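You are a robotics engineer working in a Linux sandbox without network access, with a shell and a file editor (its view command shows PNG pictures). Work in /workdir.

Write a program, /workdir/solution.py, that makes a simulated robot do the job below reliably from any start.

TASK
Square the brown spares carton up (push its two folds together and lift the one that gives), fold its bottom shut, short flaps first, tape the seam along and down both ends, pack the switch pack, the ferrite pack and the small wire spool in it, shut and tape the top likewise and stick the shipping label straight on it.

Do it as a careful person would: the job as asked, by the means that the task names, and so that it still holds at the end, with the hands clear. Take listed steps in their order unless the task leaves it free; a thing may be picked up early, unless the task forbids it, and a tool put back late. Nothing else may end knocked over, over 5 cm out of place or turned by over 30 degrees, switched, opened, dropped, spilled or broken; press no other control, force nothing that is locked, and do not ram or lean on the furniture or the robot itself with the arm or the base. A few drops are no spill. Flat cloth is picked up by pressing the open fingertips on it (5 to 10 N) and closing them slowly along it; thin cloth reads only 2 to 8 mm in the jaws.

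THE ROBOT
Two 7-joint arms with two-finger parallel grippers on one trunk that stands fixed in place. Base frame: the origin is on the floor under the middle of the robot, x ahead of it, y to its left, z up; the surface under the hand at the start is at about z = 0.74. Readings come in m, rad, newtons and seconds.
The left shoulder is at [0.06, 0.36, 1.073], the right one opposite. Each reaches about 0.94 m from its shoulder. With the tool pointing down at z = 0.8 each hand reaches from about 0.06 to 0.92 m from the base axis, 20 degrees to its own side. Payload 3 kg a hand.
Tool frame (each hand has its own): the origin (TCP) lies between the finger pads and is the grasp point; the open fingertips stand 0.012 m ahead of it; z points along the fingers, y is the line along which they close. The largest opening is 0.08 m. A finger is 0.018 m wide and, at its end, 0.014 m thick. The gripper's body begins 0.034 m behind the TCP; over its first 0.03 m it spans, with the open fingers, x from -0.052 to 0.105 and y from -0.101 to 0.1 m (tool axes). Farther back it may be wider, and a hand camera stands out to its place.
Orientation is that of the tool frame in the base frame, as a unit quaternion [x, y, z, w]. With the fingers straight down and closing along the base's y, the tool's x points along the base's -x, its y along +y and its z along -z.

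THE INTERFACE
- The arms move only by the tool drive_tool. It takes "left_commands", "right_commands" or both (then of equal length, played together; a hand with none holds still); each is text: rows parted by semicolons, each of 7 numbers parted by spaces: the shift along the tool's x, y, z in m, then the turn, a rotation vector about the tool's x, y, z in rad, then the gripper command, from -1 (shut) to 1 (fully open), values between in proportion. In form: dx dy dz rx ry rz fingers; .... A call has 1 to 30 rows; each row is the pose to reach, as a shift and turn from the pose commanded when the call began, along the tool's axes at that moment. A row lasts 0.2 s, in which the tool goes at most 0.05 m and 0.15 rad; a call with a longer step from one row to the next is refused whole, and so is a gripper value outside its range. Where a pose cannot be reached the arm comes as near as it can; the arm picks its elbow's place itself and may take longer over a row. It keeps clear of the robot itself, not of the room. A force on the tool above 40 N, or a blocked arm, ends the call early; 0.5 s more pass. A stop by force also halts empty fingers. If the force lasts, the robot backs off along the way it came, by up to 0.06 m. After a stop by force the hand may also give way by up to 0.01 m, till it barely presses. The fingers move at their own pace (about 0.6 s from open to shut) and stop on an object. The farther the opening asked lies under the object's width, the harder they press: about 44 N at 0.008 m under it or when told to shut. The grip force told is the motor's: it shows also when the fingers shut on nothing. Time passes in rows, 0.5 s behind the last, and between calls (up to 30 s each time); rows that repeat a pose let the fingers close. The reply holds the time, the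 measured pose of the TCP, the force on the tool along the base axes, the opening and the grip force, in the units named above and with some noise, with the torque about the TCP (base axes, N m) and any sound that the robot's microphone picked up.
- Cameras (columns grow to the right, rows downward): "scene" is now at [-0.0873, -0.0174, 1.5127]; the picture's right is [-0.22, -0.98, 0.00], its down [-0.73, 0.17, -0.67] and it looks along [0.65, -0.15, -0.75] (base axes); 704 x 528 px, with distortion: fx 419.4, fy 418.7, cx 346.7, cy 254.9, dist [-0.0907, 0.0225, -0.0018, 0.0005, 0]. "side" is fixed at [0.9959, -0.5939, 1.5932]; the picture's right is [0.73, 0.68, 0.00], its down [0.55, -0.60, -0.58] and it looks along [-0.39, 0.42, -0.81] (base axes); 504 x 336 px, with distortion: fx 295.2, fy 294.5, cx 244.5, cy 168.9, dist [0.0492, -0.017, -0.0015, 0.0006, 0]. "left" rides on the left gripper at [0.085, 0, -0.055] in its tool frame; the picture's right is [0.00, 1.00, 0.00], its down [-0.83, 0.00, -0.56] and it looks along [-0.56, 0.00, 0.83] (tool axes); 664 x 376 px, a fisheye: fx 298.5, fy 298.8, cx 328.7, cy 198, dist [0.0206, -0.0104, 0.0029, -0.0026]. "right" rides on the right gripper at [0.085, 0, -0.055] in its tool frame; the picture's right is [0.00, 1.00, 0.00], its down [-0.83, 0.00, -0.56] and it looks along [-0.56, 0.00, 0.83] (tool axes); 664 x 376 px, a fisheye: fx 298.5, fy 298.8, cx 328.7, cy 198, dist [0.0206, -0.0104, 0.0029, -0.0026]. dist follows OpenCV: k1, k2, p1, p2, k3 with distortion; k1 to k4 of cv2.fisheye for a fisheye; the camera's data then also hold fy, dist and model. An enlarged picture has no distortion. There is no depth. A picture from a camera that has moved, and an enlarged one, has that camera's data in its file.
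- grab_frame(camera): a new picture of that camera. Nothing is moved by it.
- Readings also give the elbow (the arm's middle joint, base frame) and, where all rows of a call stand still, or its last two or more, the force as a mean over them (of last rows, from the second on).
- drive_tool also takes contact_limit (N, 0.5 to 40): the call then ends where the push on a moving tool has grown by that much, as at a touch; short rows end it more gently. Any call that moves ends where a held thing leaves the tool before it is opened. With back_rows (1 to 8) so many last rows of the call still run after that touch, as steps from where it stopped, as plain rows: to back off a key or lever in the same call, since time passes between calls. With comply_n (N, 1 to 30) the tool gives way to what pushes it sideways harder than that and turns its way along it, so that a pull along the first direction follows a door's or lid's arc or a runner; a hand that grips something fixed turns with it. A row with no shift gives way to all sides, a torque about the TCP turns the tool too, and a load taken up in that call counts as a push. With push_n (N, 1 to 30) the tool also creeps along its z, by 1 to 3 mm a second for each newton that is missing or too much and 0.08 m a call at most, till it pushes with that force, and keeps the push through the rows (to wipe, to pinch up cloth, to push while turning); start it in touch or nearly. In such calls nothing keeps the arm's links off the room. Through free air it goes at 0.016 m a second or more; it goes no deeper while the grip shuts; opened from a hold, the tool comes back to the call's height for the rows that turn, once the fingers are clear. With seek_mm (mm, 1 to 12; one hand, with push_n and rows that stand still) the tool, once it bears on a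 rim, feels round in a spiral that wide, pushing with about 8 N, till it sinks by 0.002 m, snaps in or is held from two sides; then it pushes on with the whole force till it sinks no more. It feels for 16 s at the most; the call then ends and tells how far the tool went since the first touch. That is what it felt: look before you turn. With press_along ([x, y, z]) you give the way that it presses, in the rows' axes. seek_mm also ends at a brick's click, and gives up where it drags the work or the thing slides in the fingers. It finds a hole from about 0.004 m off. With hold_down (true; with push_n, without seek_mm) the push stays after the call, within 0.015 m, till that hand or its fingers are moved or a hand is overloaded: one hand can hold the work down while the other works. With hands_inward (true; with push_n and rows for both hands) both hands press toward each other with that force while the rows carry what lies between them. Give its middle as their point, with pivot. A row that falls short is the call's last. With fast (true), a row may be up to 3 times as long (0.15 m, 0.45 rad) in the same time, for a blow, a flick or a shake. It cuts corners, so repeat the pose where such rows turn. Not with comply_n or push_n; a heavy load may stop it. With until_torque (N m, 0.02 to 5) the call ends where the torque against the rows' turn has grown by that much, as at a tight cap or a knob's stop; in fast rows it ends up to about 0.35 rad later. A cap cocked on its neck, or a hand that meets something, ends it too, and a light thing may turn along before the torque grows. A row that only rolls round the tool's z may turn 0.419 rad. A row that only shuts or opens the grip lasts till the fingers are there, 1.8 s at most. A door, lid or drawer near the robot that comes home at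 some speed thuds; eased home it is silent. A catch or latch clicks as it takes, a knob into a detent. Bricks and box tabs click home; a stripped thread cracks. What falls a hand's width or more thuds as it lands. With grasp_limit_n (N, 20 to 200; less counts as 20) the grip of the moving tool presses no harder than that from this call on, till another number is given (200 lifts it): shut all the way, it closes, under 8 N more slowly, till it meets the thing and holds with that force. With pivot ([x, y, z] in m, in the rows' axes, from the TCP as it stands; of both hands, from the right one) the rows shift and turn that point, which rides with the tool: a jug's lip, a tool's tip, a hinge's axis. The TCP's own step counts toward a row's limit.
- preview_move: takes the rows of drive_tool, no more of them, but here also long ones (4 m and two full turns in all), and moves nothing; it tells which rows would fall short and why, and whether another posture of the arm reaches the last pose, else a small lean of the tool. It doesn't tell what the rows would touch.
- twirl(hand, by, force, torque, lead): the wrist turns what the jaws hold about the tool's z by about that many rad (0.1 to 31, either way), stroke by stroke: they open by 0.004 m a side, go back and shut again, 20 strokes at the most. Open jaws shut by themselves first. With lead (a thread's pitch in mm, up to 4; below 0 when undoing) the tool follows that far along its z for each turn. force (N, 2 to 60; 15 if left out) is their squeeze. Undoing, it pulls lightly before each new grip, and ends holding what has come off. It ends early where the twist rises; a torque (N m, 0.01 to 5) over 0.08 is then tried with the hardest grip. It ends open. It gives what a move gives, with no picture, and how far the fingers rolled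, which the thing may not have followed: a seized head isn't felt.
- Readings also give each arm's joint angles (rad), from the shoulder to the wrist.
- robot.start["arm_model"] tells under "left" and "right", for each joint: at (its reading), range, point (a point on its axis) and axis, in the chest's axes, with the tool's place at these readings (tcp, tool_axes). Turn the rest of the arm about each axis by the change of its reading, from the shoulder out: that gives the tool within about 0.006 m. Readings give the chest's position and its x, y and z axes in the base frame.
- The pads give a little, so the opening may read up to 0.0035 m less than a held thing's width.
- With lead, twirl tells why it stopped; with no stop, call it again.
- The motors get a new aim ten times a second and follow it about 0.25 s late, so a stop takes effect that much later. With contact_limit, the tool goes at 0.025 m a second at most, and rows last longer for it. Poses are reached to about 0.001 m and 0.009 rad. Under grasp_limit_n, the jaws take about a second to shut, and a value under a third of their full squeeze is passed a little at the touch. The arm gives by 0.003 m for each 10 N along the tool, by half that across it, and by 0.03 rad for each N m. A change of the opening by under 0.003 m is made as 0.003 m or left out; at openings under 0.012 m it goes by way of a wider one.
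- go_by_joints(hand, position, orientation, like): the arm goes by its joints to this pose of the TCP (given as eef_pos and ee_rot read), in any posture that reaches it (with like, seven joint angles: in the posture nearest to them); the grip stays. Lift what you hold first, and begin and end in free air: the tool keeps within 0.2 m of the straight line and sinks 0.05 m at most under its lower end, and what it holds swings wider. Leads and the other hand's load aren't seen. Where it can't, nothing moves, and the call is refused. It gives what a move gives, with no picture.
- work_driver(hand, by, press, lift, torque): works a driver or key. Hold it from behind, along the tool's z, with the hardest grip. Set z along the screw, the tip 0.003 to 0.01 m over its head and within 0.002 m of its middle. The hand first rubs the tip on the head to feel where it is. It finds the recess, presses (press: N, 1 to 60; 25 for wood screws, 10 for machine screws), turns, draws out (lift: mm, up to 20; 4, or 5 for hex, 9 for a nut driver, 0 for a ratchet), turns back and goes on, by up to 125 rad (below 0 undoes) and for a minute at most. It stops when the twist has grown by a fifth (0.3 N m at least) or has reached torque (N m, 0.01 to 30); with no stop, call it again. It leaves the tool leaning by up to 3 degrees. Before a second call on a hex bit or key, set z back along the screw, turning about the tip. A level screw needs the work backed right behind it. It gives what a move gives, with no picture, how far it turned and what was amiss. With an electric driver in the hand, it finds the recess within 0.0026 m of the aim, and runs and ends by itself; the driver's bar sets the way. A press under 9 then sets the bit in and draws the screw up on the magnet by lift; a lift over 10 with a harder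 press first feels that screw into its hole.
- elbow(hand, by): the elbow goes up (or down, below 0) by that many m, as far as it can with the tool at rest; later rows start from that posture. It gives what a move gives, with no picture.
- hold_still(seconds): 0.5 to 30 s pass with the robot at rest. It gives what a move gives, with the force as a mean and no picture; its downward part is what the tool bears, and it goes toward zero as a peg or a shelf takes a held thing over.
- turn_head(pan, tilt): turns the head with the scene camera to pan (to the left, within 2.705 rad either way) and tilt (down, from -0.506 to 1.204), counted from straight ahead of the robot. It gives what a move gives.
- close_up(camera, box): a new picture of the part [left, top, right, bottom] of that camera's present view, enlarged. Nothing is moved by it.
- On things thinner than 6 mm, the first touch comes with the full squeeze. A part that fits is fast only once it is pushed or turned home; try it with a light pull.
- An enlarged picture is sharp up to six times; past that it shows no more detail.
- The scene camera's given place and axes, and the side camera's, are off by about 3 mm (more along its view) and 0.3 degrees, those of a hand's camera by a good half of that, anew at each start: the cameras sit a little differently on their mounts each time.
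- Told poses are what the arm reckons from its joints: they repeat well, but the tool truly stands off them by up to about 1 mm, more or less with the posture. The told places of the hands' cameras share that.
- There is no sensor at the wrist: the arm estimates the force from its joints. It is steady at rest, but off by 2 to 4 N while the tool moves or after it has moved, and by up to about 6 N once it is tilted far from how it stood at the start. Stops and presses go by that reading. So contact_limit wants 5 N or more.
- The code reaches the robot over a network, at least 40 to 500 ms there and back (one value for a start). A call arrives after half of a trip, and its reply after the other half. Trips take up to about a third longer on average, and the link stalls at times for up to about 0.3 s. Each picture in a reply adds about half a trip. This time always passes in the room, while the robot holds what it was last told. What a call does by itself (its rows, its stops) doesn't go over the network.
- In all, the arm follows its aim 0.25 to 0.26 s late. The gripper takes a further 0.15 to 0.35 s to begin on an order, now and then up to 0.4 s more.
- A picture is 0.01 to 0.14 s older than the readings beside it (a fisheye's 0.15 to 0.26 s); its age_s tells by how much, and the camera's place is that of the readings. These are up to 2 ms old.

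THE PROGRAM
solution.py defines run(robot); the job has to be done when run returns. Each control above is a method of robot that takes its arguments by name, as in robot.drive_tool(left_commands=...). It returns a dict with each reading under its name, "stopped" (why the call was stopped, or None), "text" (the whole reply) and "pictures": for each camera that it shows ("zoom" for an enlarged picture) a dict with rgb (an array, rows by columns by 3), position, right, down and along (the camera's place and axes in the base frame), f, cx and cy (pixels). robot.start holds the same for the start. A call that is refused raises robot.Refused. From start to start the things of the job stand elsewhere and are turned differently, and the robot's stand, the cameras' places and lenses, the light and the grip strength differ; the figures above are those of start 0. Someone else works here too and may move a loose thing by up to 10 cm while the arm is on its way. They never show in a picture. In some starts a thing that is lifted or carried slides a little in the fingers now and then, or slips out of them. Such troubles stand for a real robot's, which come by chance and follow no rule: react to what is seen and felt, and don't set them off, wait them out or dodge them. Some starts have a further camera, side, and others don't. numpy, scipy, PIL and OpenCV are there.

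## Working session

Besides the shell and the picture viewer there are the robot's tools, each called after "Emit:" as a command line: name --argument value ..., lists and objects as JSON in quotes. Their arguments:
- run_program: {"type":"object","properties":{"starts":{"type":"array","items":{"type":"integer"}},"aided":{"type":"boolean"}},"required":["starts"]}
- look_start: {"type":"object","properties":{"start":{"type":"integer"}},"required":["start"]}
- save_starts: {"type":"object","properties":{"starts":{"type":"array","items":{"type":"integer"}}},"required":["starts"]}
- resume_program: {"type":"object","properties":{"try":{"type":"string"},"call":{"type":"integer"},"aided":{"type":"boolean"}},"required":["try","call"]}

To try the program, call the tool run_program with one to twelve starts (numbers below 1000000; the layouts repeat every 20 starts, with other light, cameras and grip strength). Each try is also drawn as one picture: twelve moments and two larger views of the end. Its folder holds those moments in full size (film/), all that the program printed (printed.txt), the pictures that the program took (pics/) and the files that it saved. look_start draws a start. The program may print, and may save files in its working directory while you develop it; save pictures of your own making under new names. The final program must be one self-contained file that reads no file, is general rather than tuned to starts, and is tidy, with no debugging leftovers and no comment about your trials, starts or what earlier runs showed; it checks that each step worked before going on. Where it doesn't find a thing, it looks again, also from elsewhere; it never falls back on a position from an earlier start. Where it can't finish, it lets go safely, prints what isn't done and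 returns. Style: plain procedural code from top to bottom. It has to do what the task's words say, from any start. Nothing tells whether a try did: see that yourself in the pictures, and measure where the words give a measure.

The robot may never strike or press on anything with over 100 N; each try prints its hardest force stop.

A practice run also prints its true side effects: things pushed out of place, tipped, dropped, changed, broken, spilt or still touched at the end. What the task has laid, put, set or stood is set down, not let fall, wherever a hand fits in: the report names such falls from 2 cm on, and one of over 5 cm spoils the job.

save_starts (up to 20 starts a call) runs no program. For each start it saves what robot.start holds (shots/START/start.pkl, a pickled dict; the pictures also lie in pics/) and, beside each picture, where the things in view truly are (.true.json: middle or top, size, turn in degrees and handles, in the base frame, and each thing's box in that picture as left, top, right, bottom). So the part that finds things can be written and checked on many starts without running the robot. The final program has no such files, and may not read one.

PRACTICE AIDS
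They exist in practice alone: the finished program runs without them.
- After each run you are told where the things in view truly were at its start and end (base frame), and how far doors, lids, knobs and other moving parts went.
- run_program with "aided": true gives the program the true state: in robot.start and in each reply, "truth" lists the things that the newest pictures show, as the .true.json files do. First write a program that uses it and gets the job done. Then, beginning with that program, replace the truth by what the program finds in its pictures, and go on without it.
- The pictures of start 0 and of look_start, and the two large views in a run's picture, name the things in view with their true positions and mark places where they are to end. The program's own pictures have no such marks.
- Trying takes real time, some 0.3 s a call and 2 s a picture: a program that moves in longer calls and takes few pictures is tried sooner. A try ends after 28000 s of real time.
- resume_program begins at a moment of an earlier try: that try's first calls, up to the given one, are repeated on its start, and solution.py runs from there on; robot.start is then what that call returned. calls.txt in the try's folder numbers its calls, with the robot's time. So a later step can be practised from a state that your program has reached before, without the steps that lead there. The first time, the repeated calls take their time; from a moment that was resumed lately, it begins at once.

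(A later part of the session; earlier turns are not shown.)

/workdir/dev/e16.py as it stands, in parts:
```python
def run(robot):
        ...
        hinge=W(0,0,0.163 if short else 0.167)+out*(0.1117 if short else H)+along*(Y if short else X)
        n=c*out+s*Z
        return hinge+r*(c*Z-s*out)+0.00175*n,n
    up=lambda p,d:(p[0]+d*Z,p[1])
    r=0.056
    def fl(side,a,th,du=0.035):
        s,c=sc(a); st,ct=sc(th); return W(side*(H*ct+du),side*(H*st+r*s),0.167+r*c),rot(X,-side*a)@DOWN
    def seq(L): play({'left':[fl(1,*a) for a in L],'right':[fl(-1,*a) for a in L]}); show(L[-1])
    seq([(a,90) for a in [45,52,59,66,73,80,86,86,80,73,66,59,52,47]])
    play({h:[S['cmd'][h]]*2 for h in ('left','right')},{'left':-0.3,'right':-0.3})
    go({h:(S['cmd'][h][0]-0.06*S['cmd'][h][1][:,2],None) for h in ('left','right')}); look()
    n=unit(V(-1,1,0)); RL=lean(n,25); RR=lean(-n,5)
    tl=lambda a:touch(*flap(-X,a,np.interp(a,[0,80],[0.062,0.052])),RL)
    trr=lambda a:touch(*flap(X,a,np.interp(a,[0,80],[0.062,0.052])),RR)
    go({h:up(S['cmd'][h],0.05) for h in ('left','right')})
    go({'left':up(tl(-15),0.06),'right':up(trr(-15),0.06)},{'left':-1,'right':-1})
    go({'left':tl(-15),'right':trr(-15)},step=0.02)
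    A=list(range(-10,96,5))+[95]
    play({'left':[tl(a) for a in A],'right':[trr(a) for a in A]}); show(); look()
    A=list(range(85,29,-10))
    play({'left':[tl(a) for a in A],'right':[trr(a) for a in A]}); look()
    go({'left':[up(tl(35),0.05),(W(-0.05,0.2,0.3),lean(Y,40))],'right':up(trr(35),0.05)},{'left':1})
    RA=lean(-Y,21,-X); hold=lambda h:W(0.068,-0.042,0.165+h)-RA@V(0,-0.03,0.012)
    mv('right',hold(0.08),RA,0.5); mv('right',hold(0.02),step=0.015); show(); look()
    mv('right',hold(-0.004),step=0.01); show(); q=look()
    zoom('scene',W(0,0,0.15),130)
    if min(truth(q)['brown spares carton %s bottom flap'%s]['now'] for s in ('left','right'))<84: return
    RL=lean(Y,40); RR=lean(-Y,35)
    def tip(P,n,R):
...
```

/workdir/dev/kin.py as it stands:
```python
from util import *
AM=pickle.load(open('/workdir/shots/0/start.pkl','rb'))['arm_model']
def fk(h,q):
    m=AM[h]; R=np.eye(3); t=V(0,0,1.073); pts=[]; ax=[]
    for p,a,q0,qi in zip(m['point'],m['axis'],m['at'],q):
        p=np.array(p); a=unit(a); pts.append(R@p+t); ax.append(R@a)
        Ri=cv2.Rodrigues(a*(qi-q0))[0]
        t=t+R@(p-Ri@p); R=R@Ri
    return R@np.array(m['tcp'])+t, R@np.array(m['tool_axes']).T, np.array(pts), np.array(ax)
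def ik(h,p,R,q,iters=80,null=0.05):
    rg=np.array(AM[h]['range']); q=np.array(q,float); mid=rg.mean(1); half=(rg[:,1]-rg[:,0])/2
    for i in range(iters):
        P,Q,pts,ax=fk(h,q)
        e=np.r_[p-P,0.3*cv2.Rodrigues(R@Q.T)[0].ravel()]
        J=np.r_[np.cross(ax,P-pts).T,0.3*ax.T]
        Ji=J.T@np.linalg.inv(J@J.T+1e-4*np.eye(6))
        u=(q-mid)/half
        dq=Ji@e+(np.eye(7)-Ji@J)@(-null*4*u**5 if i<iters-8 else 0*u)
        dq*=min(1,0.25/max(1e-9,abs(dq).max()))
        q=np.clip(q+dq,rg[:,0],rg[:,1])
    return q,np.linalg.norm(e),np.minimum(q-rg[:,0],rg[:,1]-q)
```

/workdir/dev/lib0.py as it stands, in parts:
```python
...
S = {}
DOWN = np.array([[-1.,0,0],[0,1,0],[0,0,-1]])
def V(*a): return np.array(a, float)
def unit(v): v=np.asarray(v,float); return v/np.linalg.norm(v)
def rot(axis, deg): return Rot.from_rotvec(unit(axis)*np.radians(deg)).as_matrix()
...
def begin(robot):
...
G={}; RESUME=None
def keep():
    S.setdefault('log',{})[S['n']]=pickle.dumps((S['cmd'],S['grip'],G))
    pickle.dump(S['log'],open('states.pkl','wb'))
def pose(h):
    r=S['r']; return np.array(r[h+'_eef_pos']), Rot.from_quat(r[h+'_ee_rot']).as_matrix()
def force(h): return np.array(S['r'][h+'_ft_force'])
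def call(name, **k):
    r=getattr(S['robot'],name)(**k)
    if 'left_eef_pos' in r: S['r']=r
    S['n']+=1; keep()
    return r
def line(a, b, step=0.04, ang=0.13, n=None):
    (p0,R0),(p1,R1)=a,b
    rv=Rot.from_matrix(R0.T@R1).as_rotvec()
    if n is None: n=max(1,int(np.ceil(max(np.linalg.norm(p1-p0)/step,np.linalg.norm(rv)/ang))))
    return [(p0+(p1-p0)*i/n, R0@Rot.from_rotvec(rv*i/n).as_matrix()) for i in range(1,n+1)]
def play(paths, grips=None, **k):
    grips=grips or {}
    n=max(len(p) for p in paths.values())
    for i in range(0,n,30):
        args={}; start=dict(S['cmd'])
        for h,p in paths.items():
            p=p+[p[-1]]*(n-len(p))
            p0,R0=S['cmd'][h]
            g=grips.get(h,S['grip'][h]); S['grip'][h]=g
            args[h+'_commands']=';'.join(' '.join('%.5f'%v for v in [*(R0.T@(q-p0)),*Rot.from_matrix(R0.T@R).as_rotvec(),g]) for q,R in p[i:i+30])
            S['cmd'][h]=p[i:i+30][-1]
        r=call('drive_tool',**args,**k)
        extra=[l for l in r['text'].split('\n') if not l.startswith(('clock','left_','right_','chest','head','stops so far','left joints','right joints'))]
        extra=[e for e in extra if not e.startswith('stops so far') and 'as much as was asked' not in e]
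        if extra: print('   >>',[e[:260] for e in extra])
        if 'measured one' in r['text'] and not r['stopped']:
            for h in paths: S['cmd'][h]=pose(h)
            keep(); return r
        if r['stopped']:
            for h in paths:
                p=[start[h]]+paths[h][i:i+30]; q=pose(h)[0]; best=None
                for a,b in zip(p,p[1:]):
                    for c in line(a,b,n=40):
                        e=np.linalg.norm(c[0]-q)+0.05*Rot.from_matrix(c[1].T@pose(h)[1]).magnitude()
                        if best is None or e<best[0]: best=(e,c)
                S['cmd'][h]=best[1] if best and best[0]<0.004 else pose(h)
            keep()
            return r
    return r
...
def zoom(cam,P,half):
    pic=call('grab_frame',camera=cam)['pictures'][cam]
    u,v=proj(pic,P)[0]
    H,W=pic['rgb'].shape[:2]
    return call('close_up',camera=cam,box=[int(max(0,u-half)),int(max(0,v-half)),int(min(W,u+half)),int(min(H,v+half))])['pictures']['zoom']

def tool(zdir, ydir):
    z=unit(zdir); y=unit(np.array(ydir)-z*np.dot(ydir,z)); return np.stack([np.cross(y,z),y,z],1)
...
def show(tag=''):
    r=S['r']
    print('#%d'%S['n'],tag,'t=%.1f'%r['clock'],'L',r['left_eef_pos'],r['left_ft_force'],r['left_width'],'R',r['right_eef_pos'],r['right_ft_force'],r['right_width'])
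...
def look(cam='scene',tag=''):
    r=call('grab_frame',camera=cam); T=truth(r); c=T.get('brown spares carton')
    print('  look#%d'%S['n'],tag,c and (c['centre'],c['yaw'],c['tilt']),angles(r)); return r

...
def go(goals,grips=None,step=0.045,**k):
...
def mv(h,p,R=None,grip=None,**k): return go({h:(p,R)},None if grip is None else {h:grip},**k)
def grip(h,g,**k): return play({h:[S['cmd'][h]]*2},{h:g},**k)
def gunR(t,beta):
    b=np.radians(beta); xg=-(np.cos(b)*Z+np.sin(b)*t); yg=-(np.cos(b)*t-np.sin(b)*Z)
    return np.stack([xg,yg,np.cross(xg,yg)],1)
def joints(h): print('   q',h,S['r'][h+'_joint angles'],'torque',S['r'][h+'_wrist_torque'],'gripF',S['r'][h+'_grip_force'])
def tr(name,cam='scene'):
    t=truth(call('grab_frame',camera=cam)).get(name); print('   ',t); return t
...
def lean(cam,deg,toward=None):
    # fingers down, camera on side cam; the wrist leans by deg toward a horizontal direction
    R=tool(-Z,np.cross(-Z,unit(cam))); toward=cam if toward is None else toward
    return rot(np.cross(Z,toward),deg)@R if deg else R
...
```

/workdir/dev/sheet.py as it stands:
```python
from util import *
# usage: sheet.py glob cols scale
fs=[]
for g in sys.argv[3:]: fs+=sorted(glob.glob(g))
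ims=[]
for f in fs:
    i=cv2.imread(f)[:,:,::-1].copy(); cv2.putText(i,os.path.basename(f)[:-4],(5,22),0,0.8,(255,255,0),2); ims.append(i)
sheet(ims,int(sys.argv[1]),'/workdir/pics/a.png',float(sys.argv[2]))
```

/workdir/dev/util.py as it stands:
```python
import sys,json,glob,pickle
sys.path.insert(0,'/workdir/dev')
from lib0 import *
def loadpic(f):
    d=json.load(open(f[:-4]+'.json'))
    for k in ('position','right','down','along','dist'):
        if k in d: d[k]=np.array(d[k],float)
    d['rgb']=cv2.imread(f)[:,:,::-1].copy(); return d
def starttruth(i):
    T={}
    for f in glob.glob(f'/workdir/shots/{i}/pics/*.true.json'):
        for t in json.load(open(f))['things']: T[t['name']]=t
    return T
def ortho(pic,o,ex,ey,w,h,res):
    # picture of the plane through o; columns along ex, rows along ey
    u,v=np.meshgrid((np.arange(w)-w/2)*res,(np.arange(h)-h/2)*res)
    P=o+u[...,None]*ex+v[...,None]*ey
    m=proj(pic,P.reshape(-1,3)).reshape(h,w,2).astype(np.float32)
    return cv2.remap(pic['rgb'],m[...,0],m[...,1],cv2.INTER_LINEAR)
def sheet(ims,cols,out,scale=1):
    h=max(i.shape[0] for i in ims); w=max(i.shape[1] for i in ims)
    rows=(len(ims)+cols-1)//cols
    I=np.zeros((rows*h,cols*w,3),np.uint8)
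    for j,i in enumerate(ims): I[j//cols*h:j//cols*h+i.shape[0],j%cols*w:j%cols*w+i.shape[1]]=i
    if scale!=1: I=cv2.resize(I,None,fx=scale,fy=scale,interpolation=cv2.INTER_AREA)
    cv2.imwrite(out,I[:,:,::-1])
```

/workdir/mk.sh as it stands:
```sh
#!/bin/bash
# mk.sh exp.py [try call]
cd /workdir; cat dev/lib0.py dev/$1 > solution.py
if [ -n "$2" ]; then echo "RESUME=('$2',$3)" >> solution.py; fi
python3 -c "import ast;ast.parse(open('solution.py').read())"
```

Emit:
resume_program --try "021_start11" --call 67 --aided true

```text
start 11: the program ran to its end; ended at 149 s after 19 calls; force stops 0; side effects: spares carton right bottom is still touched; spares carton left bottom is still touched; picture: runs/025_start11/film.png
truly, at the start (base frame, m): brown spares carton middle [0.528, -0.166, 0.742], turned -94.0 degrees; switch pack middle [0.397, 0.037, 0.757], turned 50.0 degrees; brown spares carton inside top [0.489, -0.164, 0.818], turned -94.0 degrees; ferrite pack middle [0.52, 0.053, 0.756], turned 156.0 degrees; small wire spool middle [0.491, 0.179, 0.756], turned 55.0 degrees; shipping label middle [0.639, 0.168, 0.815], turned -82.0 degrees; label feeder middle [0.671, 0.173, 0.777], turned -82.0 degrees; brown spares carton back bottom flap middle [0.434, -0.31, 0.751], turned to 0.0 degrees (shut 90.0, open 0.0); brown spares carton front bottom flap middle [0.445, -0.16, 0.742], turned to 0.0 degrees (shut 90.0, open 0.0); brown spares carton left bottom flap middle [0.451, -0.126, 0.748], turned to 0.0 degrees (shut 90.0, open 0.0); brown spares carton back wall middle [0.517, -0.316, 0.751], turned to 178.0 degrees (shut 90.0, open 0.0); brown spares carton left wall middle [0.531, -0.131, 0.748], turned to 2.0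 degrees (shut 90.0, open 0.0); brown spares carton right bottom flap middle [0.435, -0.345, 0.744], turned to -0.0 degrees (shut 90.0, open 0.0); brown spares carton right wall middle [0.515, -0.351, 0.744], turned to 2.0 degrees (shut 90.0, open 0.0); brown spares carton back top flap middle [0.601, -0.322, 0.751], turned to 0.0 degrees (shut 90.0, open 0.0); brown spares carton left top flap middle [0.611, -0.137, 0.748], turned to 0.0 degrees (shut 90.0, open 0.0)
truly, at the end (base frame, m): brown spares carton middle [0.479, -0.229, 0.861], turned 0.0 degrees; switch pack middle [0.397, 0.037, 0.757], turned 50.0 degrees; brown spares carton inside top [0.479, -0.152, 0.901], turned 0.0 degrees; ferrite pack middle [0.52, 0.053, 0.756], turned 156.0 degrees; small wire spool middle [0.491, 0.179, 0.756], turned 55.0 degrees; shipping label middle [0.639, 0.168, 0.815], turned -82.0 degrees; brown spares carton right bottom flap middle [0.57, -0.15, 0.928], turned to 48.8 degrees (shut 90.0, open 0.0); brown spares carton right wall middle [0.599, -0.153, 0.861], turned to 84.1 degrees (shut 90.0, open 0.0); brown spares carton front bottom flap middle [0.479, -0.255, 0.935], turned to -42.4 degrees (shut 90.0, open 0.0); brown spares carton back wall middle [0.494, -0.076, 0.861], turned to 95.9 degrees (shut 90.0, open 0.0); brown spares carton back bottom flap middle [0.494, -0.05, 0.935], turned to -42.7 degrees (shut 90.0, open 0.0); brown spares carton left bottom flap middle [0.399, -0.155, 0.933], turned to 38.8 degrees (shut 90.0, open 0.0); brown spares carton right top flap middle [0.598, -0.153, 0.782], turned to 1.0 degrees (shut 90.0, open 0.0); brown spares carton front top flap middle [0.479, -0.229, 0.778], turned to 0.4 degrees (shut 90.0, open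 0.0); brown spares carton left wall middle [0.375, -0.152, 0.861], turned to 84.1 degrees (shut 90.0, open 0.0); brown spares carton back top flap middle [0.494, -0.077, 0.778], turned to 1.2 degrees (shut 90.0, open 0.0)
truly, parts that move: brown spares carton back bottom flap turns from 90 (shut) to 0 (open) degrees: 0 at the start, -79.5 to 0 on the way, -42.7 at the end; brown spares carton front bottom flap turns from 90 (shut) to 0 (open) degrees: 0 at the start, -79.1 to 0 on the way, -42.4 at the end; brown spares carton left bottom flap turns from 90 (shut) to 0 (open) degrees: 0 at the start, 0 to 76 on the way, 38.8 at the end; brown spares carton back wall turns from 90 (shut) to 0 (open) degrees: 178 at the start, 89.5 to 178 on the way, 95.9 at the end; brown spares carton left wall turns from 90 (shut) to 0 (open) degrees: 2 at the start, 2 to 90.5 on the way, 84.1 at the end; brown spares carton right bottom flap turns from 90 (shut) to 0 (open) degrees: -0 at the start, -0 to 80.1 on the way, 48.8 at the end; brown spares carton right wall turns from 90 (shut) to 0 (open) degrees: 2 at the start, 2 to 90.5 on the way, 84.1 at the end; brown spares carton back top flap turns from 90 (shut) to 0 (open) degrees: 0 at the start, 0 to 1.2 on the way, 1.2 at the end
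#68 (47, 90) t=113.4 L [0.5353, -0.0316, 0.9464] [1.8, 3.5, 5.2] 0.0033 R [0.4645, -0.2688, 0.9464] [0.1, -1.5, 0.1] 0.0033
  look#71  ([0.498, -0.226, 0.861], 0.0, 90) bb=-43 bt=0 bw=90 fb=-43 ft=0 lb=0 lw=90 rb=-0 rt=1 rw=90
   >> ['left hand out of reach, approached as far as the arm can: row 19 (row 19: the arm would meet the other arm; short by 0.004 m and 0.0 rad)']
#75  t=133.0 L [0.4328, -0.156, 0.9317] [-2.3, -1.4, 3.9] 0.0 R [0.5664, -0.1473, 0.9275] [4.2, 0.0, 2.7] 0.0
  look#76  ([0.5, -0.229, 0.861], 0.0, 90) bb=-43 bt=0 bw=93 fb=-42 ft=1 lb=76 lt=-1 lw=87 rb=80 rt=1 rw=87
  look#78  ([0.5, -0.23, 0.861], 1.0, 90) bb=-43 bt=0 bw=95 fb=-42 ft=1 lb=39 lt=-1 lw=85 rb=41 rt=1 rw=85
#81  t=144.2 L [0.4407, 0.0444, 1.0554] [2.1, -0.3, 1.3] 0.0799 R [0.5458, -0.1902, 0.9392] [0.8, 1.4, 0.7] 0.0599
  look#82  ([0.482, -0.23, 0.861], 0.0, 90) bb=-43 bt=0 bw=96 fb=-42 ft=1 lb=39 lw=84 rb=41 rt=1 rw=84
#83  t=146.8 L [0.44, 0.0443, 1.0559] [1.8, 0.1, 1.5] 0.0799 R [0.5457, -0.1887, 0.9212] [-4.8, 0.7, 21.4] 0.0607
  look#84  ([0.479, -0.229, 0.861], 0.0, 90) bb=-43 bt=1 bw=96 fb=-42 ft=0 lb=39 lw=84 rb=49 rt=1 rw=84
```

```bash
cd /workdir; python3 - <<'E'
s=open('dev/lib0.py').read()
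s=s.replace("if 'measured one' in r['text'] and not r['stopped']:","if ('measured one' in r['text'] or 'out of reach' in r['text']) and not r['stopped']:")
s=s.replace("""            keep()
            return r
    return r
def move""","""            keep()
            return r
    for h in paths:
        e=np.linalg.norm(S['cmd'][h][0]-pose(h)[0])
        if e>0.003+0.0004*np.linalg.norm(force(h)): print('   !! %s off by %.4f'%(h,e))
    return r
def move""")
open('dev/lib0.py','w').write(s)
s=open('dev/e16.py').read()
s=s.replace("RL=lean(n,25); RR=lean(-n,5)","RL=lean(n,35); RR=lean(-n,8)").replace("range(-10,96,5))+[95]","range(-10,91,5))+[90]")
s=s.replace("A=list(range(85,29,-10))\n    play({'left':[tl(a) for a in A],'right':[trr(a) for a in A]}); look()","go({'left':[tl(a) for a in (75,55,35)],'right':[trr(a) for a in (75,55,35)]},step=0.015); look()")
open('dev/e16.py','w').write(s)
E
./mk.sh e16.py 025_start11 71
python3 - <<'E'
s=open('/workdir/solution.py').read()
a=s.index("    seq([(a,90) for a in [45"); b=s.index("    n=unit(V(-1,1,0))")
open('/workdir/solution.py','w').write(s[:a]+s[b:])
E
```

```text
(no output)
```

Emit:
resume_program --try "025_start11" --call 71 --aided true

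```text
start 11: the program crashed; ended at 196 s after 46 calls; force stops 0; side effects: spares carton back bottom is still touched; spares carton front bottom is still touched; picture: runs/026_start11/film.png
truly, at the start (base frame, m): brown spares carton middle [0.528, -0.166, 0.742], turned -94.0 degrees; switch pack middle [0.397, 0.037, 0.757], turned 50.0 degrees; brown spares carton inside top [0.489, -0.164, 0.818], turned -94.0 degrees; ferrite pack middle [0.52, 0.053, 0.756], turned 156.0 degrees; small wire spool middle [0.491, 0.179, 0.756], turned 55.0 degrees; shipping label middle [0.639, 0.168, 0.815], turned -82.0 degrees; label feeder middle [0.671, 0.173, 0.777], turned -82.0 degrees; brown spares carton back bottom flap middle [0.434, -0.31, 0.751], turned to 0.0 degrees (shut 90.0, open 0.0); brown spares carton front bottom flap middle [0.445, -0.16, 0.742], turned to 0.0 degrees (shut 90.0, open 0.0); brown spares carton left bottom flap middle [0.451, -0.126, 0.748], turned to 0.0 degrees (shut 90.0, open 0.0); brown spares carton back wall middle [0.517, -0.316, 0.751], turned to 178.0 degrees (shut 90.0, open 0.0); brown spares carton left wall middle [0.531, -0.131, 0.748], turned to 2.0 degrees (shut 90.0, open 0.0); brown spares carton right bottom flap middle [0.435, -0.345, 0.744], turned to -0.0 degrees (shut 90.0, open 0.0); brown spares carton right wall middle [0.515, -0.351, 0.744], turned to 2.0 degrees (shut 90.0, open 0.0); brown spares carton back top flap middle [0.601, -0.322, 0.751], turned to 0.0 degrees (shut 90.0, open 0.0); brown spares carton left top flap middle [0.611, -0.137, 0.748], turned to 0.0 degrees (shut 90.0, open 0.0)
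truly, at the end (base frame, m): brown spares carton middle [0.505, -0.223, 0.861], turned 0.0 degrees; switch pack middle [0.397, 0.037, 0.757], turned 50.0 degrees; brown spares carton inside top [0.505, -0.146, 0.901], turned 0.0 degrees; ferrite pack middle [0.52, 0.053, 0.756], turned 156.0 degrees; small wire spool middle [0.491, 0.179, 0.756], turned 55.0 degrees; shipping label middle [0.639, 0.168, 0.815], turned -82.0 degrees; brown spares carton left bottom flap middle [0.434, -0.148, 0.903], turned to 89.6 degrees (shut 90.0, open 0.0); brown spares carton back bottom flap middle [0.511, -0.107, 0.909], turned to 86.6 degrees (shut 90.0, open 0.0); brown spares carton front bottom flap middle [0.505, -0.185, 0.908], turned to 88.1 degrees (shut 90.0, open 0.0); brown spares carton back wall middle [0.511, -0.069, 0.861], turned to 92.6 degrees (shut 90.0, open 0.0); brown spares carton left wall middle [0.396, -0.146, 0.861], turned to 87.4 degrees (shut 90.0, open 0.0); brown spares carton right bottom flap middle [0.582, -0.145, 0.903], turned to 89.6 degrees (shut 90.0, open 0.0); brown spares carton right wall middle [0.62, -0.146, 0.861], turned to 87.4 degrees (shut 90.0, open 0.0); brown spares carton left top flap middle [0.395, -0.146, 0.781], turned to -1.3 degrees (shut 90.0, open 0.0); brown spares carton back top flap middle [0.511, -0.069, 0.778], turned to -0.3 degrees (shut 90.0, open 0.0); brown spares carton front top flap middle [0.505, -0.22, 0.778], turned to 4.2 degrees (shut 90.0, open 0.0)
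truly, parts that move: brown spares carton back bottom flap turns from 90 (shut) to 0 (open) degrees: 0 at the start, -79.5 to 88.9 on the way, 86.6 at the end; brown spares carton front bottom flap turns from 90 (shut) to 0 (open) degrees: 0 at the start, -79.1 to 90 on the way, 88.1 at the end; brown spares carton left bottom flap turns from 90 (shut) to 0 (open) degrees: 0 at the start, 0 to 89.7 on the way, 89.6 at the end; brown spares carton back wall turns from 90 (shut) to 0 (open) degrees: 178 at the start, 89.5 to 178 on the way, 92.6 at the end; brown spares carton left wall turns from 90 (shut) to 0 (open) degrees: 2 at the start, 2 to 90.5 on the way, 87.4 at the end; brown spares carton right bottom flap turns from 90 (shut) to 0 (open) degrees: -0 at the start, -0 to 89.7 on the way, 89.6 at the end; brown spares carton right wall turns from 90 (shut) to 0 (open) degrees: 2 at the start, 2 to 90.5 on the way, 87.4 at the end; brown spares carton back top flap turns from 90 (shut) to 0 (open) degrees: 0 at the start, -0.3 to 4.9 on the way, -0.3 at the end
.0] 0.0799 R [0.5346, -0.1901, 0.9055] [0.4, 0.7, 9.5] 0.0603
  look#94  ([0.503, -0.218, 0.861], 0.0, 90) bb=84 bt=4 bw=93 fb=-53 ft=-7 lb=89 lw=87 rb=90 rt=1 rw=87
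#95  t=163.7 L [0.4596, -0.1062, 0.9257] [-0.4, -0.9, 7.5] 0.0799 R [0.5343, -0.1905, 0.9058] [0.9, -0.9, 4.2] 0.0603
  look#96  ([0.503, -0.218, 0.861], 0.0, 90) bb=88 bt=4 bw=93 fb=-53 ft=-3 lb=90 lw=87 rb=90 rt=1 rw=87
   !! right off by 0.0044
  look#98  ([0.503, -0.216, 0.861], 0.0, 90) bb=88 bt=5 bw=93 fb=-42 ft=-1 lb=90 lt=-1 lw=87 rb=90 rw=87
   !! right off by 0.0044
   !! right off by 0.0047
#102 0 t=174.3 L [0.4601, -0.1036, 0.9254] [1.0, 1.0, 6.5] 0.0795 R [0.5395, -0.24, 0.9772] [-0.4, -2.5, 0.1] 0.04
  look#103  ([0.504, -0.216, 0.863], 0.0, 91) bb=89 bt=4 bw=93 fb=-8 ft=-1 lb=90 lt=-1 lw=87 rb=90 rw=87
   !! right off by 0.0048
#104 40 t=177.5 L [0.4602, -0.1037, 0.9251] [1.4, 0.7, 5.6] 0.0795 R [0.5392, -0.2026, 0.9623] [0.1, -1.9, 3.7] 0.04
  look#105  ([0.504, -0.215, 0.861], 0.0, 90) bb=89 bt=5 bw=93 fb=30 ft=-1 lb=90 lt=-1 lw=87 rb=90 rw=87
   !! right off by 0.0077
#106 85 t=180.9 L [0.4596, -0.1055, 0.9255] [2.5, -3.2, 6.2] 0.0799 R [0.5394, -0.1825, 0.9335] [0.3, 3.7, 8.7] 0.04
  look#107  ([0.504, -0.218, 0.861], 0.0, 90) bb=88 bt=3 bw=93 fb=75 ft=1 lb=90 lt=-1 lw=87 rb=90 rw=87
   !! right off by 0.0084
#108  t=183.1 L [0.4594, -0.1056, 0.9255] [2.3, -3.6, 6.3] 0.0799 R [0.5392, -0.1818, 0.9239] [-0.6, 4.5, 10.7] 0.04
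  look#109  ([0.504, -0.219, 0.861], 0.0, 90) bb=88 bt=2 bw=93 fb=90 ft=2 lb=90 lt=-1 lw=87 rb=90 rw=87
#110  t=186.6 L [0.4719, -0.1345, 0.9251] [-0.9, 4.0, 6.8] 0.0799 R [0.5396, -0.1847, 0.9238] [-0.4, 0.6, 9.9] 0.04
  look#111  ([0.504, -0.222, 0.861], 0.0, 90) bb=88 bt=0 bw=93 fb=90 ft=4 lb=90 lt=-1 lw=87 rb=90 rw=87
   !! right off by 0.0047
#114  t=190.5 L [0.4723, -0.1351, 0.926] [-0.8, 2.0, 9.2] 0.0799 R [0.5397, -0.2344, 1.0211] [0.2, 1.8, -0.3] 0.04
  look#115  ([0.505, -0.223, 0.861], 0.0, 90) bb=87 bt=-0 bw=93 fb=88 ft=4 lb=90 lt=-1 lw=87 rb=90 rw=87
   !! right off by 0.0050
    None
Traceback (most recent call last):
  File "solution.py", line 211, in run
    g=tr('red tape gun','right'); Rg=rot(Z,g['yaw']); cg=V(*g['centre'])
                                           ~^^^^^^^
TypeError: 'NoneType' object is not subscriptable
```

```bash
cd /workdir; head -32 runs/026_start11/printed.txt; cat runs/026_start11/calls.txt | cut -c1-150 | tail -50; cd dev; python3 sheet.py 3 0.6 "../runs/026_start11/pics/*zoom.png"
```

```text
#75  t=132.1 L [0.4391, -0.1505, 0.9211] [-1.0, -1.6, 6.4] 0.0 R [0.5573, -0.148, 0.9193] [3.2, -1.1, 2.0] 0.0
  look#76  ([0.503, -0.227, 0.861], -1.0, 90) bb=-43 bt=1 bw=92 fb=-42 lb=90 lt=-1 lw=88 rb=89 rt=1 rw=88
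  look#78  ([0.503, -0.228, 0.861], 0.0, 90) bb=-43 bt=1 bw=93 fb=-42 lb=47 lt=-1 lw=87 rb=47 rt=1 rw=87
#81  t=143.6 L [0.4501, 0.0504, 1.0396] [1.4, 0.0, 1.1] 0.0799 R [0.5349, -0.1914, 0.9269] [2.3, 1.7, 5.0] 0.0603
  look#82  ([0.503, -0.228, 0.861], 0.0, 90) bb=-43 bt=1 bw=93 fb=-42 ft=0 lb=66 lw=87 rb=66 rt=1 rw=87
#83  t=146.1 L [0.4498, 0.0504, 1.0397] [1.4, 0.1, 1.1] 0.0799 R [0.5345, -0.1914, 0.9074] [-1.4, -2.6, 14.8] 0.0603
  look#84  ([0.503, -0.222, 0.861], 0.0, 90) bb=-43 bt=4 bw=93 fb=-50 ft=-4 lb=87 lw=87 rb=88 rt=1 rw=87
   q left [-1.525, -0.106, 2.155, 2.421, 1.328, 0.644, -2.037] torque [-0.12, 0.19, 0.0] gripF 0.1
#89 0 t=154.9 L [0.4595, -0.0578, 0.972] [1.2, 2.9, 1.6] 0.0799 R [0.5345, -0.1916, 0.9063] [-1.5, -3.6, 13.8] 0.0603
  look#90  ([0.503, -0.221, 0.861], 0.0, 90) bb=6 bt=2 bw=93 fb=-52 ft=-5 lb=88 lw=87 rb=89 rt=1 rw=87
#91 40 t=158.0 L [0.4599, -0.095, 0.9567] [1.7, 5.6, 2.7] 0.0799 R [0.5347, -0.1923, 0.9064] [-0.7, -4.4, 13.6] 0.0603
  look#92  ([0.503, -0.222, 0.861], 0.0, 90) bb=44 bt=1 bw=93 fb=-52 ft=-4 lb=88 lw=87 rb=89 rt=1 rw=87
#93 85 t=161.4 L [0.4597, -0.1066, 0.9284] [0.5, -4.4, 8.0] 0.0799 R [0.5346, -0.1901, 0.9055] [0.4, 0.7, 9.5] 0.0603
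  look#94  ([0.503, -0.218, 0.861], 0.0, 90) bb=84 bt=4 bw=93 fb=-53 ft=-7 lb=89 lw=87 rb=90 rt=1 rw=87
#95  t=163.7 L [0.4596, -0.1062, 0.9257] [-0.4, -0.9, 7.5] 0.0799 R [0.5343, -0.1905, 0.9058] [0.9, -0.9, 4.2] 0.0603
  look#96  ([0.503, -0.218, 0.861], 0.0, 90) bb=88 bt=4 bw=93 fb=-53 ft=-3 lb=90 lw=87 rb=90 rt=1 rw=87
   !! right off by 0.0044
  look#98  ([0.503, -0.216, 0.861], 0.0, 90) bb=88 bt=5 bw=93 fb=-42 ft=-1 lb=90 lt=-1 lw=87 rb=90 rw=87
   !! right off by 0.0044
   !! right off by 0.0047
#102 0 t=174.3 L [0.4601, -0.1036, 0.9254] [1.0, 1.0, 6.5] 0.0795 R [0.5395, -0.24, 0.9772] [-0.4, -2.5, 0.1] 0.04
  look#103  ([0.504, -0.216, 0.863], 0.0, 91) bb=89 bt=4 bw=93 fb=-8 ft=-1 lb=90 lt=-1 lw=87 rb=90 rw=87
   !! right off by 0.0048
#104 40 t=177.5 L [0.4602, -0.1037, 0.9251] [1.4, 0.7, 5.6] 0.0795 R [0.5392, -0.2026, 0.9623] [0.1, -1.9, 3.7] 0.04
  look#105  ([0.504, -0.215, 0.861], 0.0, 90) bb=89 bt=5 bw=93 fb=30 ft=-1 lb=90 lt=-1 lw=87 rb=90 rw=87
   !! right off by 0.0077
#106 85 t=180.9 L [0.4596, -0.1055, 0.9255] [2.5, -3.2, 6.2] 0.0799 R [0.5394, -0.1825, 0.9335] [0.3, 3.7, 8.7] 0.04
  look#107  ([0.504, -0.218, 0.861], 0.0, 90) bb=88 bt=3 bw=93 fb=75 ft=1 lb=90 lt=-1 lw=87 rb=90 rw=87
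   !! right off by 0.0084
#108  t=183.1 L [0.4594, -0.1056, 0.9255] [2.3, -3.6, 6.3] 0.0799 R [0.5392, -0.1818, 0.9239] [-0.6, 4.5, 10.7] 0.04
  look#109  ([0.504, -0.219, 0.861], 0.0, 90) bb=88 bt=2 bw=93 fb=90 ft=2 lb=90 lt=-1 lw=87 rb=90 rw=87
#110  t=186.6 L [0.4719, -0.1345, 0.9251] [-0.9, 4.0, 6.8] 0.0799 R [0.5396, -0.1847, 0.9238] [-0.4, 0.6, 9.9] 0.04
68 113.4 s drive_tool
69 116.0 s drive_tool
70 117.8 s drive_tool
71 118.2 s grab_frame
72 120.0 s drive_tool
73 124.7 s drive_tool
74 126.7 s drive_tool
75 132.1 s drive_tool
76 132.5 s grab_frame
77 134.9 s drive_tool
78 135.3 s grab_frame
79 138.7 s drive_tool
80 141.5 s drive_tool
81 143.6 s drive_tool
82 144.0 s grab_frame
83 146.1 s drive_tool
84 146.6 s grab_frame
85 147.3 s grab_frame
86 148.0 s close_up
87 149.9 s drive_tool
88 151.5 s drive_tool
89 154.9 s drive_tool
90 155.3 s grab_frame
91 158.0 s drive_tool
92 158.4 s grab_frame
93 161.4 s drive_tool
94 161.9 s grab_frame
95 163.7 s drive_tool
96 164.2 s grab_frame
97 166.1 s drive_tool
98 166.6 s grab_frame
99 167.2 s grab_frame
100 167.8 s close_up
101 171.0 s drive_tool
102 174.3 s drive_tool
103 174.8 s grab_frame
104 177.5 s drive_tool
105 178.0 s grab_frame
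106 180.9 s drive_tool
107 181.3 s grab_frame
108 183.1 s drive_tool
109 183.6 s grab_frame
110 186.6 s drive_tool
111 187.0 s grab_frame
112 187.7 s grab_frame
113 188.3 s close_up
114 190.5 s drive_tool
115 190.9 s grab_frame
116 194.9 s drive_tool
117 195.3 s grab_frame
```

View /workdir/pics/a.png

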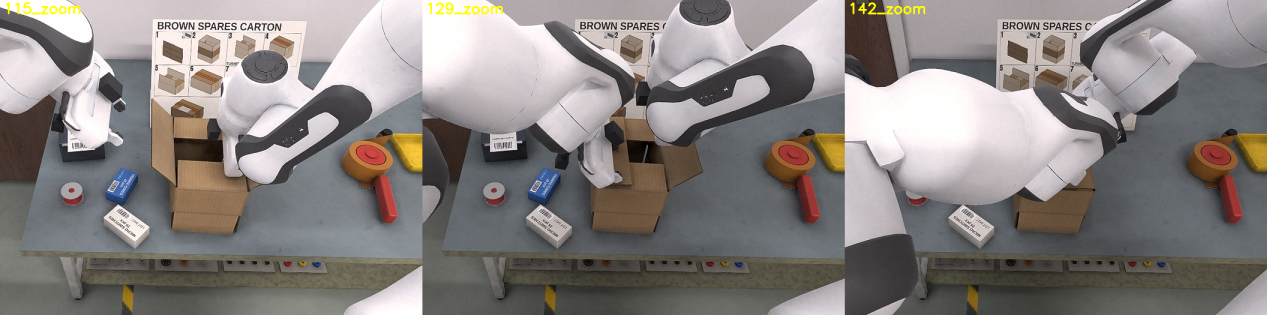

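```bash
cd /workdir
cat > dev/e17.py <<'E'
def run(robot):
    begin(robot)
    c=V(0.508,-0.146,0.74); G['c']=c; W=lambda *p:c+V(*p)
    for h in ('left','right'): S['cmd'][h]=pose(h)
    joints('left')
    r=call('elbow',hand='left',by=0.15); print(r['text'][:900]); joints('left')
    mv('left',pose('left')[0]-0.004*Z,step=0.005); show()
    mv('right',V(0.45,-0.58,0.98),DOWN); show()
    g=tr('red tape gun','scene') or tr('red tape gun','right'); Rg=rot(Z,g['yaw']); cg=V(*g['centre'])
    Rt=tool(-Z,Y); pt=V(-0.042,-0.017,0)
    G.update(Rt=Rt,pt=pt,g=g)
    mv('right',cg+Rg@pt+0.08*Z,Rg@Rt,0.3); show()
    mv('right',cg+Rg@pt,step=0.02); grip('right',-1); show()
    mv('right',cg+Rg@pt+0.05*Z,step=0.01); mv('right',cg+Rg@pt+0.28*Z,step=0.03); show()
    roller=V(0.1425,-0.051,-0.001)
    def gp(P,t,beta):
        R=gunR(t,beta); return P+R@(pt-roller),R@Rt
    mv('right',*gp(W(0.14,-0.1,0.22),-X,0)); show(); joints('right')
    mv('right',*gp(W(0.14,0,0.22),-X,0)); show(); joints('right')
    tr('red tape gun','right'); look(); zoom('scene',W(0.1,0,0.2),130); zoom('side',W(0.1,0,0.2),90); zoom('left',W(0.1,0,0.2),130)
E
./mk.sh e17.py 026_start11 115
```

```text
(no output)
```

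Emit:
resume_program --try "026_start11" --call 115 --aided true

```text
start 11: the program crashed; ended at 200 s after 5 calls; force stops 0; side effects: spares carton back bottom is still touched; spares carton front bottom is still touched; picture: runs/027_start11/film.png
truly, at the start (base frame, m): brown spares carton middle [0.528, -0.166, 0.742], turned -94.0 degrees; switch pack middle [0.397, 0.037, 0.757], turned 50.0 degrees; brown spares carton inside top [0.489, -0.164, 0.818], turned -94.0 degrees; ferrite pack middle [0.52, 0.053, 0.756], turned 156.0 degrees; small wire spool middle [0.491, 0.179, 0.756], turned 55.0 degrees; shipping label middle [0.639, 0.168, 0.815], turned -82.0 degrees; label feeder middle [0.671, 0.173, 0.777], turned -82.0 degrees; brown spares carton back bottom flap middle [0.434, -0.31, 0.751], turned to 0.0 degrees (shut 90.0, open 0.0); brown spares carton front bottom flap middle [0.445, -0.16, 0.742], turned to 0.0 degrees (shut 90.0, open 0.0); brown spares carton left bottom flap middle [0.451, -0.126, 0.748], turned to 0.0 degrees (shut 90.0, open 0.0); brown spares carton back wall middle [0.517, -0.316, 0.751], turned to 178.0 degrees (shut 90.0, open 0.0); brown spares carton left wall middle [0.531, -0.131, 0.748], turned to 2.0 degrees (shut 90.0, open 0.0); brown spares carton right bottom flap middle [0.435, -0.345, 0.744], turned to -0.0 degrees (shut 90.0, open 0.0); brown spares carton right wall middle [0.515, -0.351, 0.744], turned to 2.0 degrees (shut 90.0, open 0.0); brown spares carton back top flap middle [0.601, -0.322, 0.751], turned to 0.0 degrees (shut 90.0, open 0.0); brown spares carton left top flap middle [0.611, -0.137, 0.748], turned to 0.0 degrees (shut 90.0, open 0.0)
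truly, at the end (base frame, m): brown spares carton middle [0.505, -0.223, 0.861], turned 0.0 degrees; switch pack middle [0.397, 0.037, 0.757], turned 50.0 degrees; brown spares carton inside top [0.505, -0.146, 0.901], turned 0.0 degrees; ferrite pack middle [0.52, 0.053, 0.756], turned 156.0 degrees; small wire spool middle [0.491, 0.179, 0.756], turned 55.0 degrees; shipping label middle [0.639, 0.168, 0.815], turned -82.0 degrees; brown spares carton left bottom flap middle [0.434, -0.148, 0.903], turned to 89.7 degrees (shut 90.0, open 0.0); brown spares carton back bottom flap middle [0.511, -0.107, 0.907], turned to 89.7 degrees (shut 90.0, open 0.0); brown spares carton front bottom flap middle [0.505, -0.185, 0.907], turned to 90.0 degrees (shut 90.0, open 0.0); brown spares carton back wall middle [0.511, -0.069, 0.861], turned to 92.6 degrees (shut 90.0, open 0.0); brown spares carton left wall middle [0.396, -0.146, 0.861], turned to 87.4 degrees (shut 90.0, open 0.0); brown spares carton right bottom flap middle [0.582, -0.144, 0.903], turned to 89.7 degrees (shut 90.0, open 0.0); brown spares carton right wall middle [0.62, -0.146, 0.861], turned to 87.4 degrees (shut 90.0, open 0.0); brown spares carton left top flap middle [0.395, -0.146, 0.781], turned to -1.3 degrees (shut 90.0, open 0.0); brown spares carton back top flap middle [0.511, -0.069, 0.778], turned to -0.2 degrees (shut 90.0, open 0.0); brown spares carton front top flap middle [0.505, -0.22, 0.778], turned to 4.1 degrees (shut 90.0, open 0.0)
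truly, parts that move: brown spares carton back bottom flap turns from 90 (shut) to 0 (open) degrees: 0 at the start, -42.8 to 89.7 on the way, 89.7 at the end; brown spares carton front bottom flap turns from 90 (shut) to 0 (open) degrees: 0 at the start, -53.2 to 90 on the way, 90 at the end; brown spares carton left bottom flap turns from 90 (shut) to 0 (open) degrees: 0 at the start, 0 to 89.7 on the way, 89.7 at the end; brown spares carton back wall turns from 90 (shut) to 0 (open) degrees: 178 at the start, 89.8 to 178 on the way, 92.6 at the end; brown spares carton left wall turns from 90 (shut) to 0 (open) degrees: 2 at the start, 2 to 90.2 on the way, 87.4 at the end; brown spares carton right bottom flap turns from 90 (shut) to 0 (open) degrees: -0 at the start, -0 to 89.7 on the way, 89.7 at the end; brown spares carton right wall turns from 90 (shut) to 0 (open) degrees: 2 at the start, 2 to 90.2 on the way, 87.4 at the end; brown spares carton back top flap turns from 90 (shut) to 0 (open) degrees: 0 at the start, -0.3 to 4.9 on the way, -0.2 at the end
   q left [-1.384, -0.583, 2.354, 2.049, 1.763, 0.169, -1.344] torque [-0.03, -0.06, 0.16] gripF 0.1
clock: 193.0
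left_eef_pos: [0.4722, -0.1351, 0.9262]
left_ee_rot: [0.383, 0.857, -0.138, 0.315]
left_ft_force: [-0.5, 1.4, 8.8]
left_wrist_torque: [-0.02, -0.07, 0.1]
left_width: 0.0799
left_grip_force: 0.1
left_joint angles: [-1.813, -0.459, 2.841, 2.012, 1.733, -0.044, -1.485]
left_elbow: [0.1339, 0.1611, 1.321]
left hand out of reach, approached as far as the arm can: row 1
right_eef_pos: [0.5397, -0.2341, 1.0209]
right_ee_rot: [-0.674, 0.675, 0.212, 0.211]
right_ft_force: [-0.8, 2.7, 0.5]
right_wrist_torque: [-0.36, -0.13, -0.01]
right_width: 0.04
right_grip_force: 0.1
right_joint angles: [0.36, -0.093, -0.267, 2.365, 0.738, 0.951, -1.944]
right_elbow: [0.1138, -0.3627, 1.395]
chest position: [-0.0001, 0.0001, 1.0731]
chest axes: [[1.0, 0.0, 0.0001], [0.0, 1.0, -0.0001], [-0.0001, 0.0001, 1.0]]
head pan, tilt: [0.017, 0.887]
   q left [-1.813, -0.459, 2.841, 2.012, 1.733, -0.044, -1.485] torque [-0.02, -0.07, 0.1] gripF 0.1
#117  t=194.6 L [0.4726, -0.1351, 0.9243] [-0.3, 1.7, 12.4] 0.0795 R [0.5396, -0.2341, 1.0209] [-0.5, 1.6, -0.4] 0.04
#118  t=198.3 L [0.4726, -0.1352, 0.9243] [-0.1, 1.4, 12.4] 0.0795 R [0.4503, -0.58, 0.9805] [2.1, 0.2, -2.2] 0.04
    None
    None
Traceback (most recent call last):
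  File "solution.py", line 166, in run
    g=tr('red tape gun','scene') or tr('red tape gun','right'); Rg=rot(Z,g['yaw']); cg=V(*g['centre'])
                                                                         ~^^^^^^^
TypeError: 'NoneType' object is not subscriptable
```

```bash
cd /workdir; grep -m1 "tape gun" runs/008_start11/printed.txt; python3 - <<'E'
import re
l=[x for x in open('/workdir/runs/008_start11/printed.txt') if 'tape gun' in x][0]
s=open('/workdir/dev/e17.py').read()
s=s.replace("g=tr('red tape gun','scene') or tr('red tape gun','right');","g=%s;"%l.strip())
s=s.replace("""    r=call('elbow',hand='left',by=0.15); print(r['text'][:900]); joints('left')\n""","")
open('/workdir/dev/e17.py','w').write(s)
E
./mk.sh e17.py 026_start11 115; cd dev; python3 -c "
from kin import *
print(AM['left']['range'],AM['right']['range'])"
```

```text
    {'name': 'red tape gun', 'centre': [0.575, -0.608, 0.769], 'size': [0.307, 0.125, 0.058], 'yaw': -12.0, 'tilt': 0, 'foot_top_z': [0.74, 0.798], 'handles': [[0.48, -0.605, 0.769]]}
[[-2.86234, 2.86234], [-1.72788, 1.72788], [-2.86234, 2.86234], [0.10472, 3.03687], [-2.86234, 2.86234], [-0.57596, 3.12414], [-3.64774, 2.07694]] [[-2.86234, 2.86234], [-1.72788, 1.72788], [-2.86234, 2.86234], [0.10472, 3.03687], [-2.86234, 2.86234], [-0.57596, 3.12414], [-3.64774, 2.07694]]
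```

Emit:
resume_program --try "026_start11" --call 115 --aided true

```text
start 11: the program ran to its end; ended at 219 s after 17 calls; force stops 0; side effects: spares carton back bottom is still touched; spares carton front bottom is still touched; picture: runs/028_start11/film.png
truly, at the start (base frame, m): brown spares carton middle [0.528, -0.166, 0.742], turned -94.0 degrees; switch pack middle [0.397, 0.037, 0.757], turned 50.0 degrees; brown spares carton inside top [0.489, -0.164, 0.818], turned -94.0 degrees; ferrite pack middle [0.52, 0.053, 0.756], turned 156.0 degrees; small wire spool middle [0.491, 0.179, 0.756], turned 55.0 degrees; shipping label middle [0.639, 0.168, 0.815], turned -82.0 degrees; label feeder middle [0.671, 0.173, 0.777], turned -82.0 degrees; brown spares carton back bottom flap middle [0.434, -0.31, 0.751], turned to 0.0 degrees (shut 90.0, open 0.0); brown spares carton front bottom flap middle [0.445, -0.16, 0.742], turned to 0.0 degrees (shut 90.0, open 0.0); brown spares carton left bottom flap middle [0.451, -0.126, 0.748], turned to 0.0 degrees (shut 90.0, open 0.0); brown spares carton back wall middle [0.517, -0.316, 0.751], turned to 178.0 degrees (shut 90.0, open 0.0); brown spares carton left wall middle [0.531, -0.131, 0.748], turned to 2.0 degrees (shut 90.0, open 0.0); brown spares carton right bottom flap middle [0.435, -0.345, 0.744], turned to -0.0 degrees (shut 90.0, open 0.0); brown spares carton right wall middle [0.515, -0.351, 0.744], turned to 2.0 degrees (shut 90.0, open 0.0); brown spares carton back top flap middle [0.601, -0.322, 0.751], turned to 0.0 degrees (shut 90.0, open 0.0); brown spares carton left top flap middle [0.611, -0.137, 0.748], turned to 0.0 degrees (shut 90.0, open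 0.0)
truly, at the end (base frame, m): brown spares carton middle [0.505, -0.223, 0.861], turned 0.0 degrees; switch pack middle [0.397, 0.037, 0.757], turned 50.0 degrees; brown spares carton inside top [0.505, -0.146, 0.901], turned 0.0 degrees; ferrite pack middle [0.52, 0.053, 0.756], turned 156.0 degrees; small wire spool middle [0.491, 0.179, 0.756], turned 55.0 degrees; shipping label middle [0.639, 0.168, 0.815], turned -82.0 degrees; brown spares carton left bottom flap middle [0.434, -0.148, 0.903], turned to 89.6 degrees (shut 90.0, open 0.0); brown spares carton back bottom flap middle [0.511, -0.108, 0.91], turned to 85.7 degrees (shut 90.0, open 0.0); brown spares carton front bottom flap middle [0.505, -0.185, 0.909], turned to 87.4 degrees (shut 90.0, open 0.0); brown spares carton back wall middle [0.511, -0.07, 0.861], turned to 92.6 degrees (shut 90.0, open 0.0); brown spares carton left wall middle [0.396, -0.146, 0.861], turned to 87.4 degrees (shut 90.0, open 0.0); brown spares carton right bottom flap middle [0.582, -0.145, 0.903], turned to 89.6 degrees (shut 90.0, open 0.0); brown spares carton left top flap middle [0.395, -0.146, 0.781], turned to -1.3 degrees (shut 90.0, open 0.0); brown spares carton back top flap middle [0.511, -0.069, 0.778], turned to -0.4 degrees (shut 90.0, open 0.0); brown spares carton front top flap middle [0.505, -0.22, 0.778], turned to 4.4 degrees (shut 90.0, open 0.0); carton leaflet middle [0.855, -0.23, 0.873], turned -90.0 degrees
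truly, parts that move: brown spares carton back bottom flap turns from 90 (shut) to 0 (open) degrees: 0 at the start, 0 to 90 on the way, 85.7 at the end; brown spares carton front bottom flap turns from 90 (shut) to 0 (open) degrees: 0 at the start, 0 to 90 on the way, 87.4 at the end; brown spares carton left bottom flap turns from 90 (shut) to 0 (open) degrees: 0 at the start, 0 to 89.7 on the way, 89.6 at the end; brown spares carton back wall turns from 90 (shut) to 0 (open) degrees: 178 at the start, 92.6 to 178 on the way, 92.6 at the end; brown spares carton left wall turns from 90 (shut) to 0 (open) degrees: 2 at the start, 2 to 87.4 on the way, 87.4 at the end; brown spares carton right bottom flap turns from 90 (shut) to 0 (open) degrees: -0 at the start, -0 to 89.7 on the way, 89.6 at the end; brown spares carton right wall turns from 90 (shut) to 0 (open) degrees: 2 at the start, 2 to 87.4 on the way, 87.4 at the end; brown spares carton back top flap turns from 90 (shut) to 0 (open) degrees: 0 at the start, -0.5 to 0 on the way, -0.4 at the end
   q left [-1.384, -0.583, 2.354, 2.049, 1.763, 0.169, -1.344] torque [-0.03, -0.06, 0.16] gripF 0.1
#116  t=192.7 L [0.4723, -0.1354, 0.9239] [-1.4, 1.0, 15.1] 0.0795 R [0.5396, -0.2341, 1.0209] [0.1, 1.8, -0.2] 0.04
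#117  t=196.5 L [0.4724, -0.1356, 0.9239] [-0.8, 0.8, 14.4] 0.0795 R [0.4496, -0.5802, 0.9799] [1.1, 0.8, -0.6] 0.04
#118  t=198.8 L [0.4724, -0.1355, 0.9239] [-1.6, 0.6, 14.5] 0.0795 R [0.53, -0.6157, 0.8489] [1.6, 0.6, -1.7] 0.0522
#120  t=202.7 L [0.4724, -0.1356, 0.9239] [-1.7, 1.1, 14.6] 0.0795 R [0.5298, -0.6155, 0.7689] [-0.4, 1.4, 0.6] 0.0218
   >> ['heard: thud', 'stopped in row 6 (right hand): the held thing left the tool; the commanded pose is now the measured one']
#122  t=207.6 L [0.4722, -0.1354, 0.9267] [1.3, 1.3, 9.4] 0.0799 R [0.5304, -0.616, 0.9475] [1.0, 0.7, -0.2] 0.0
#123  t=211.9 L [0.4721, -0.1355, 0.9268] [2.0, 0.7, 9.2] 0.0799 R [0.682, -0.2468, 1.1446] [-0.3, 1.5, 0.8] 0.0
   q right [-0.157, 0.368, -0.014, 1.789, 1.482, 1.712, 0.976] torque [-0.36, -0.14, -0.13] gripF 21.0
#124  t=213.9 L [0.4721, -0.1355, 0.9267] [1.4, 0.9, 9.5] 0.0799 R [0.682, -0.1469, 1.1444] [0.2, 0.8, 2.3] 0.0
   q right [-0.049, 0.347, 0.07, 1.822, 1.562, 1.539, 0.972] torque [-0.3, -0.05, -0.1] gripF 21.5
    None
  look#126  ([0.505, -0.223, 0.861], 0.0, 90) bb=86 bt=-0 bw=93 fb=87 ft=4 lb=90 lt=-1 lw=87 rb=90
```

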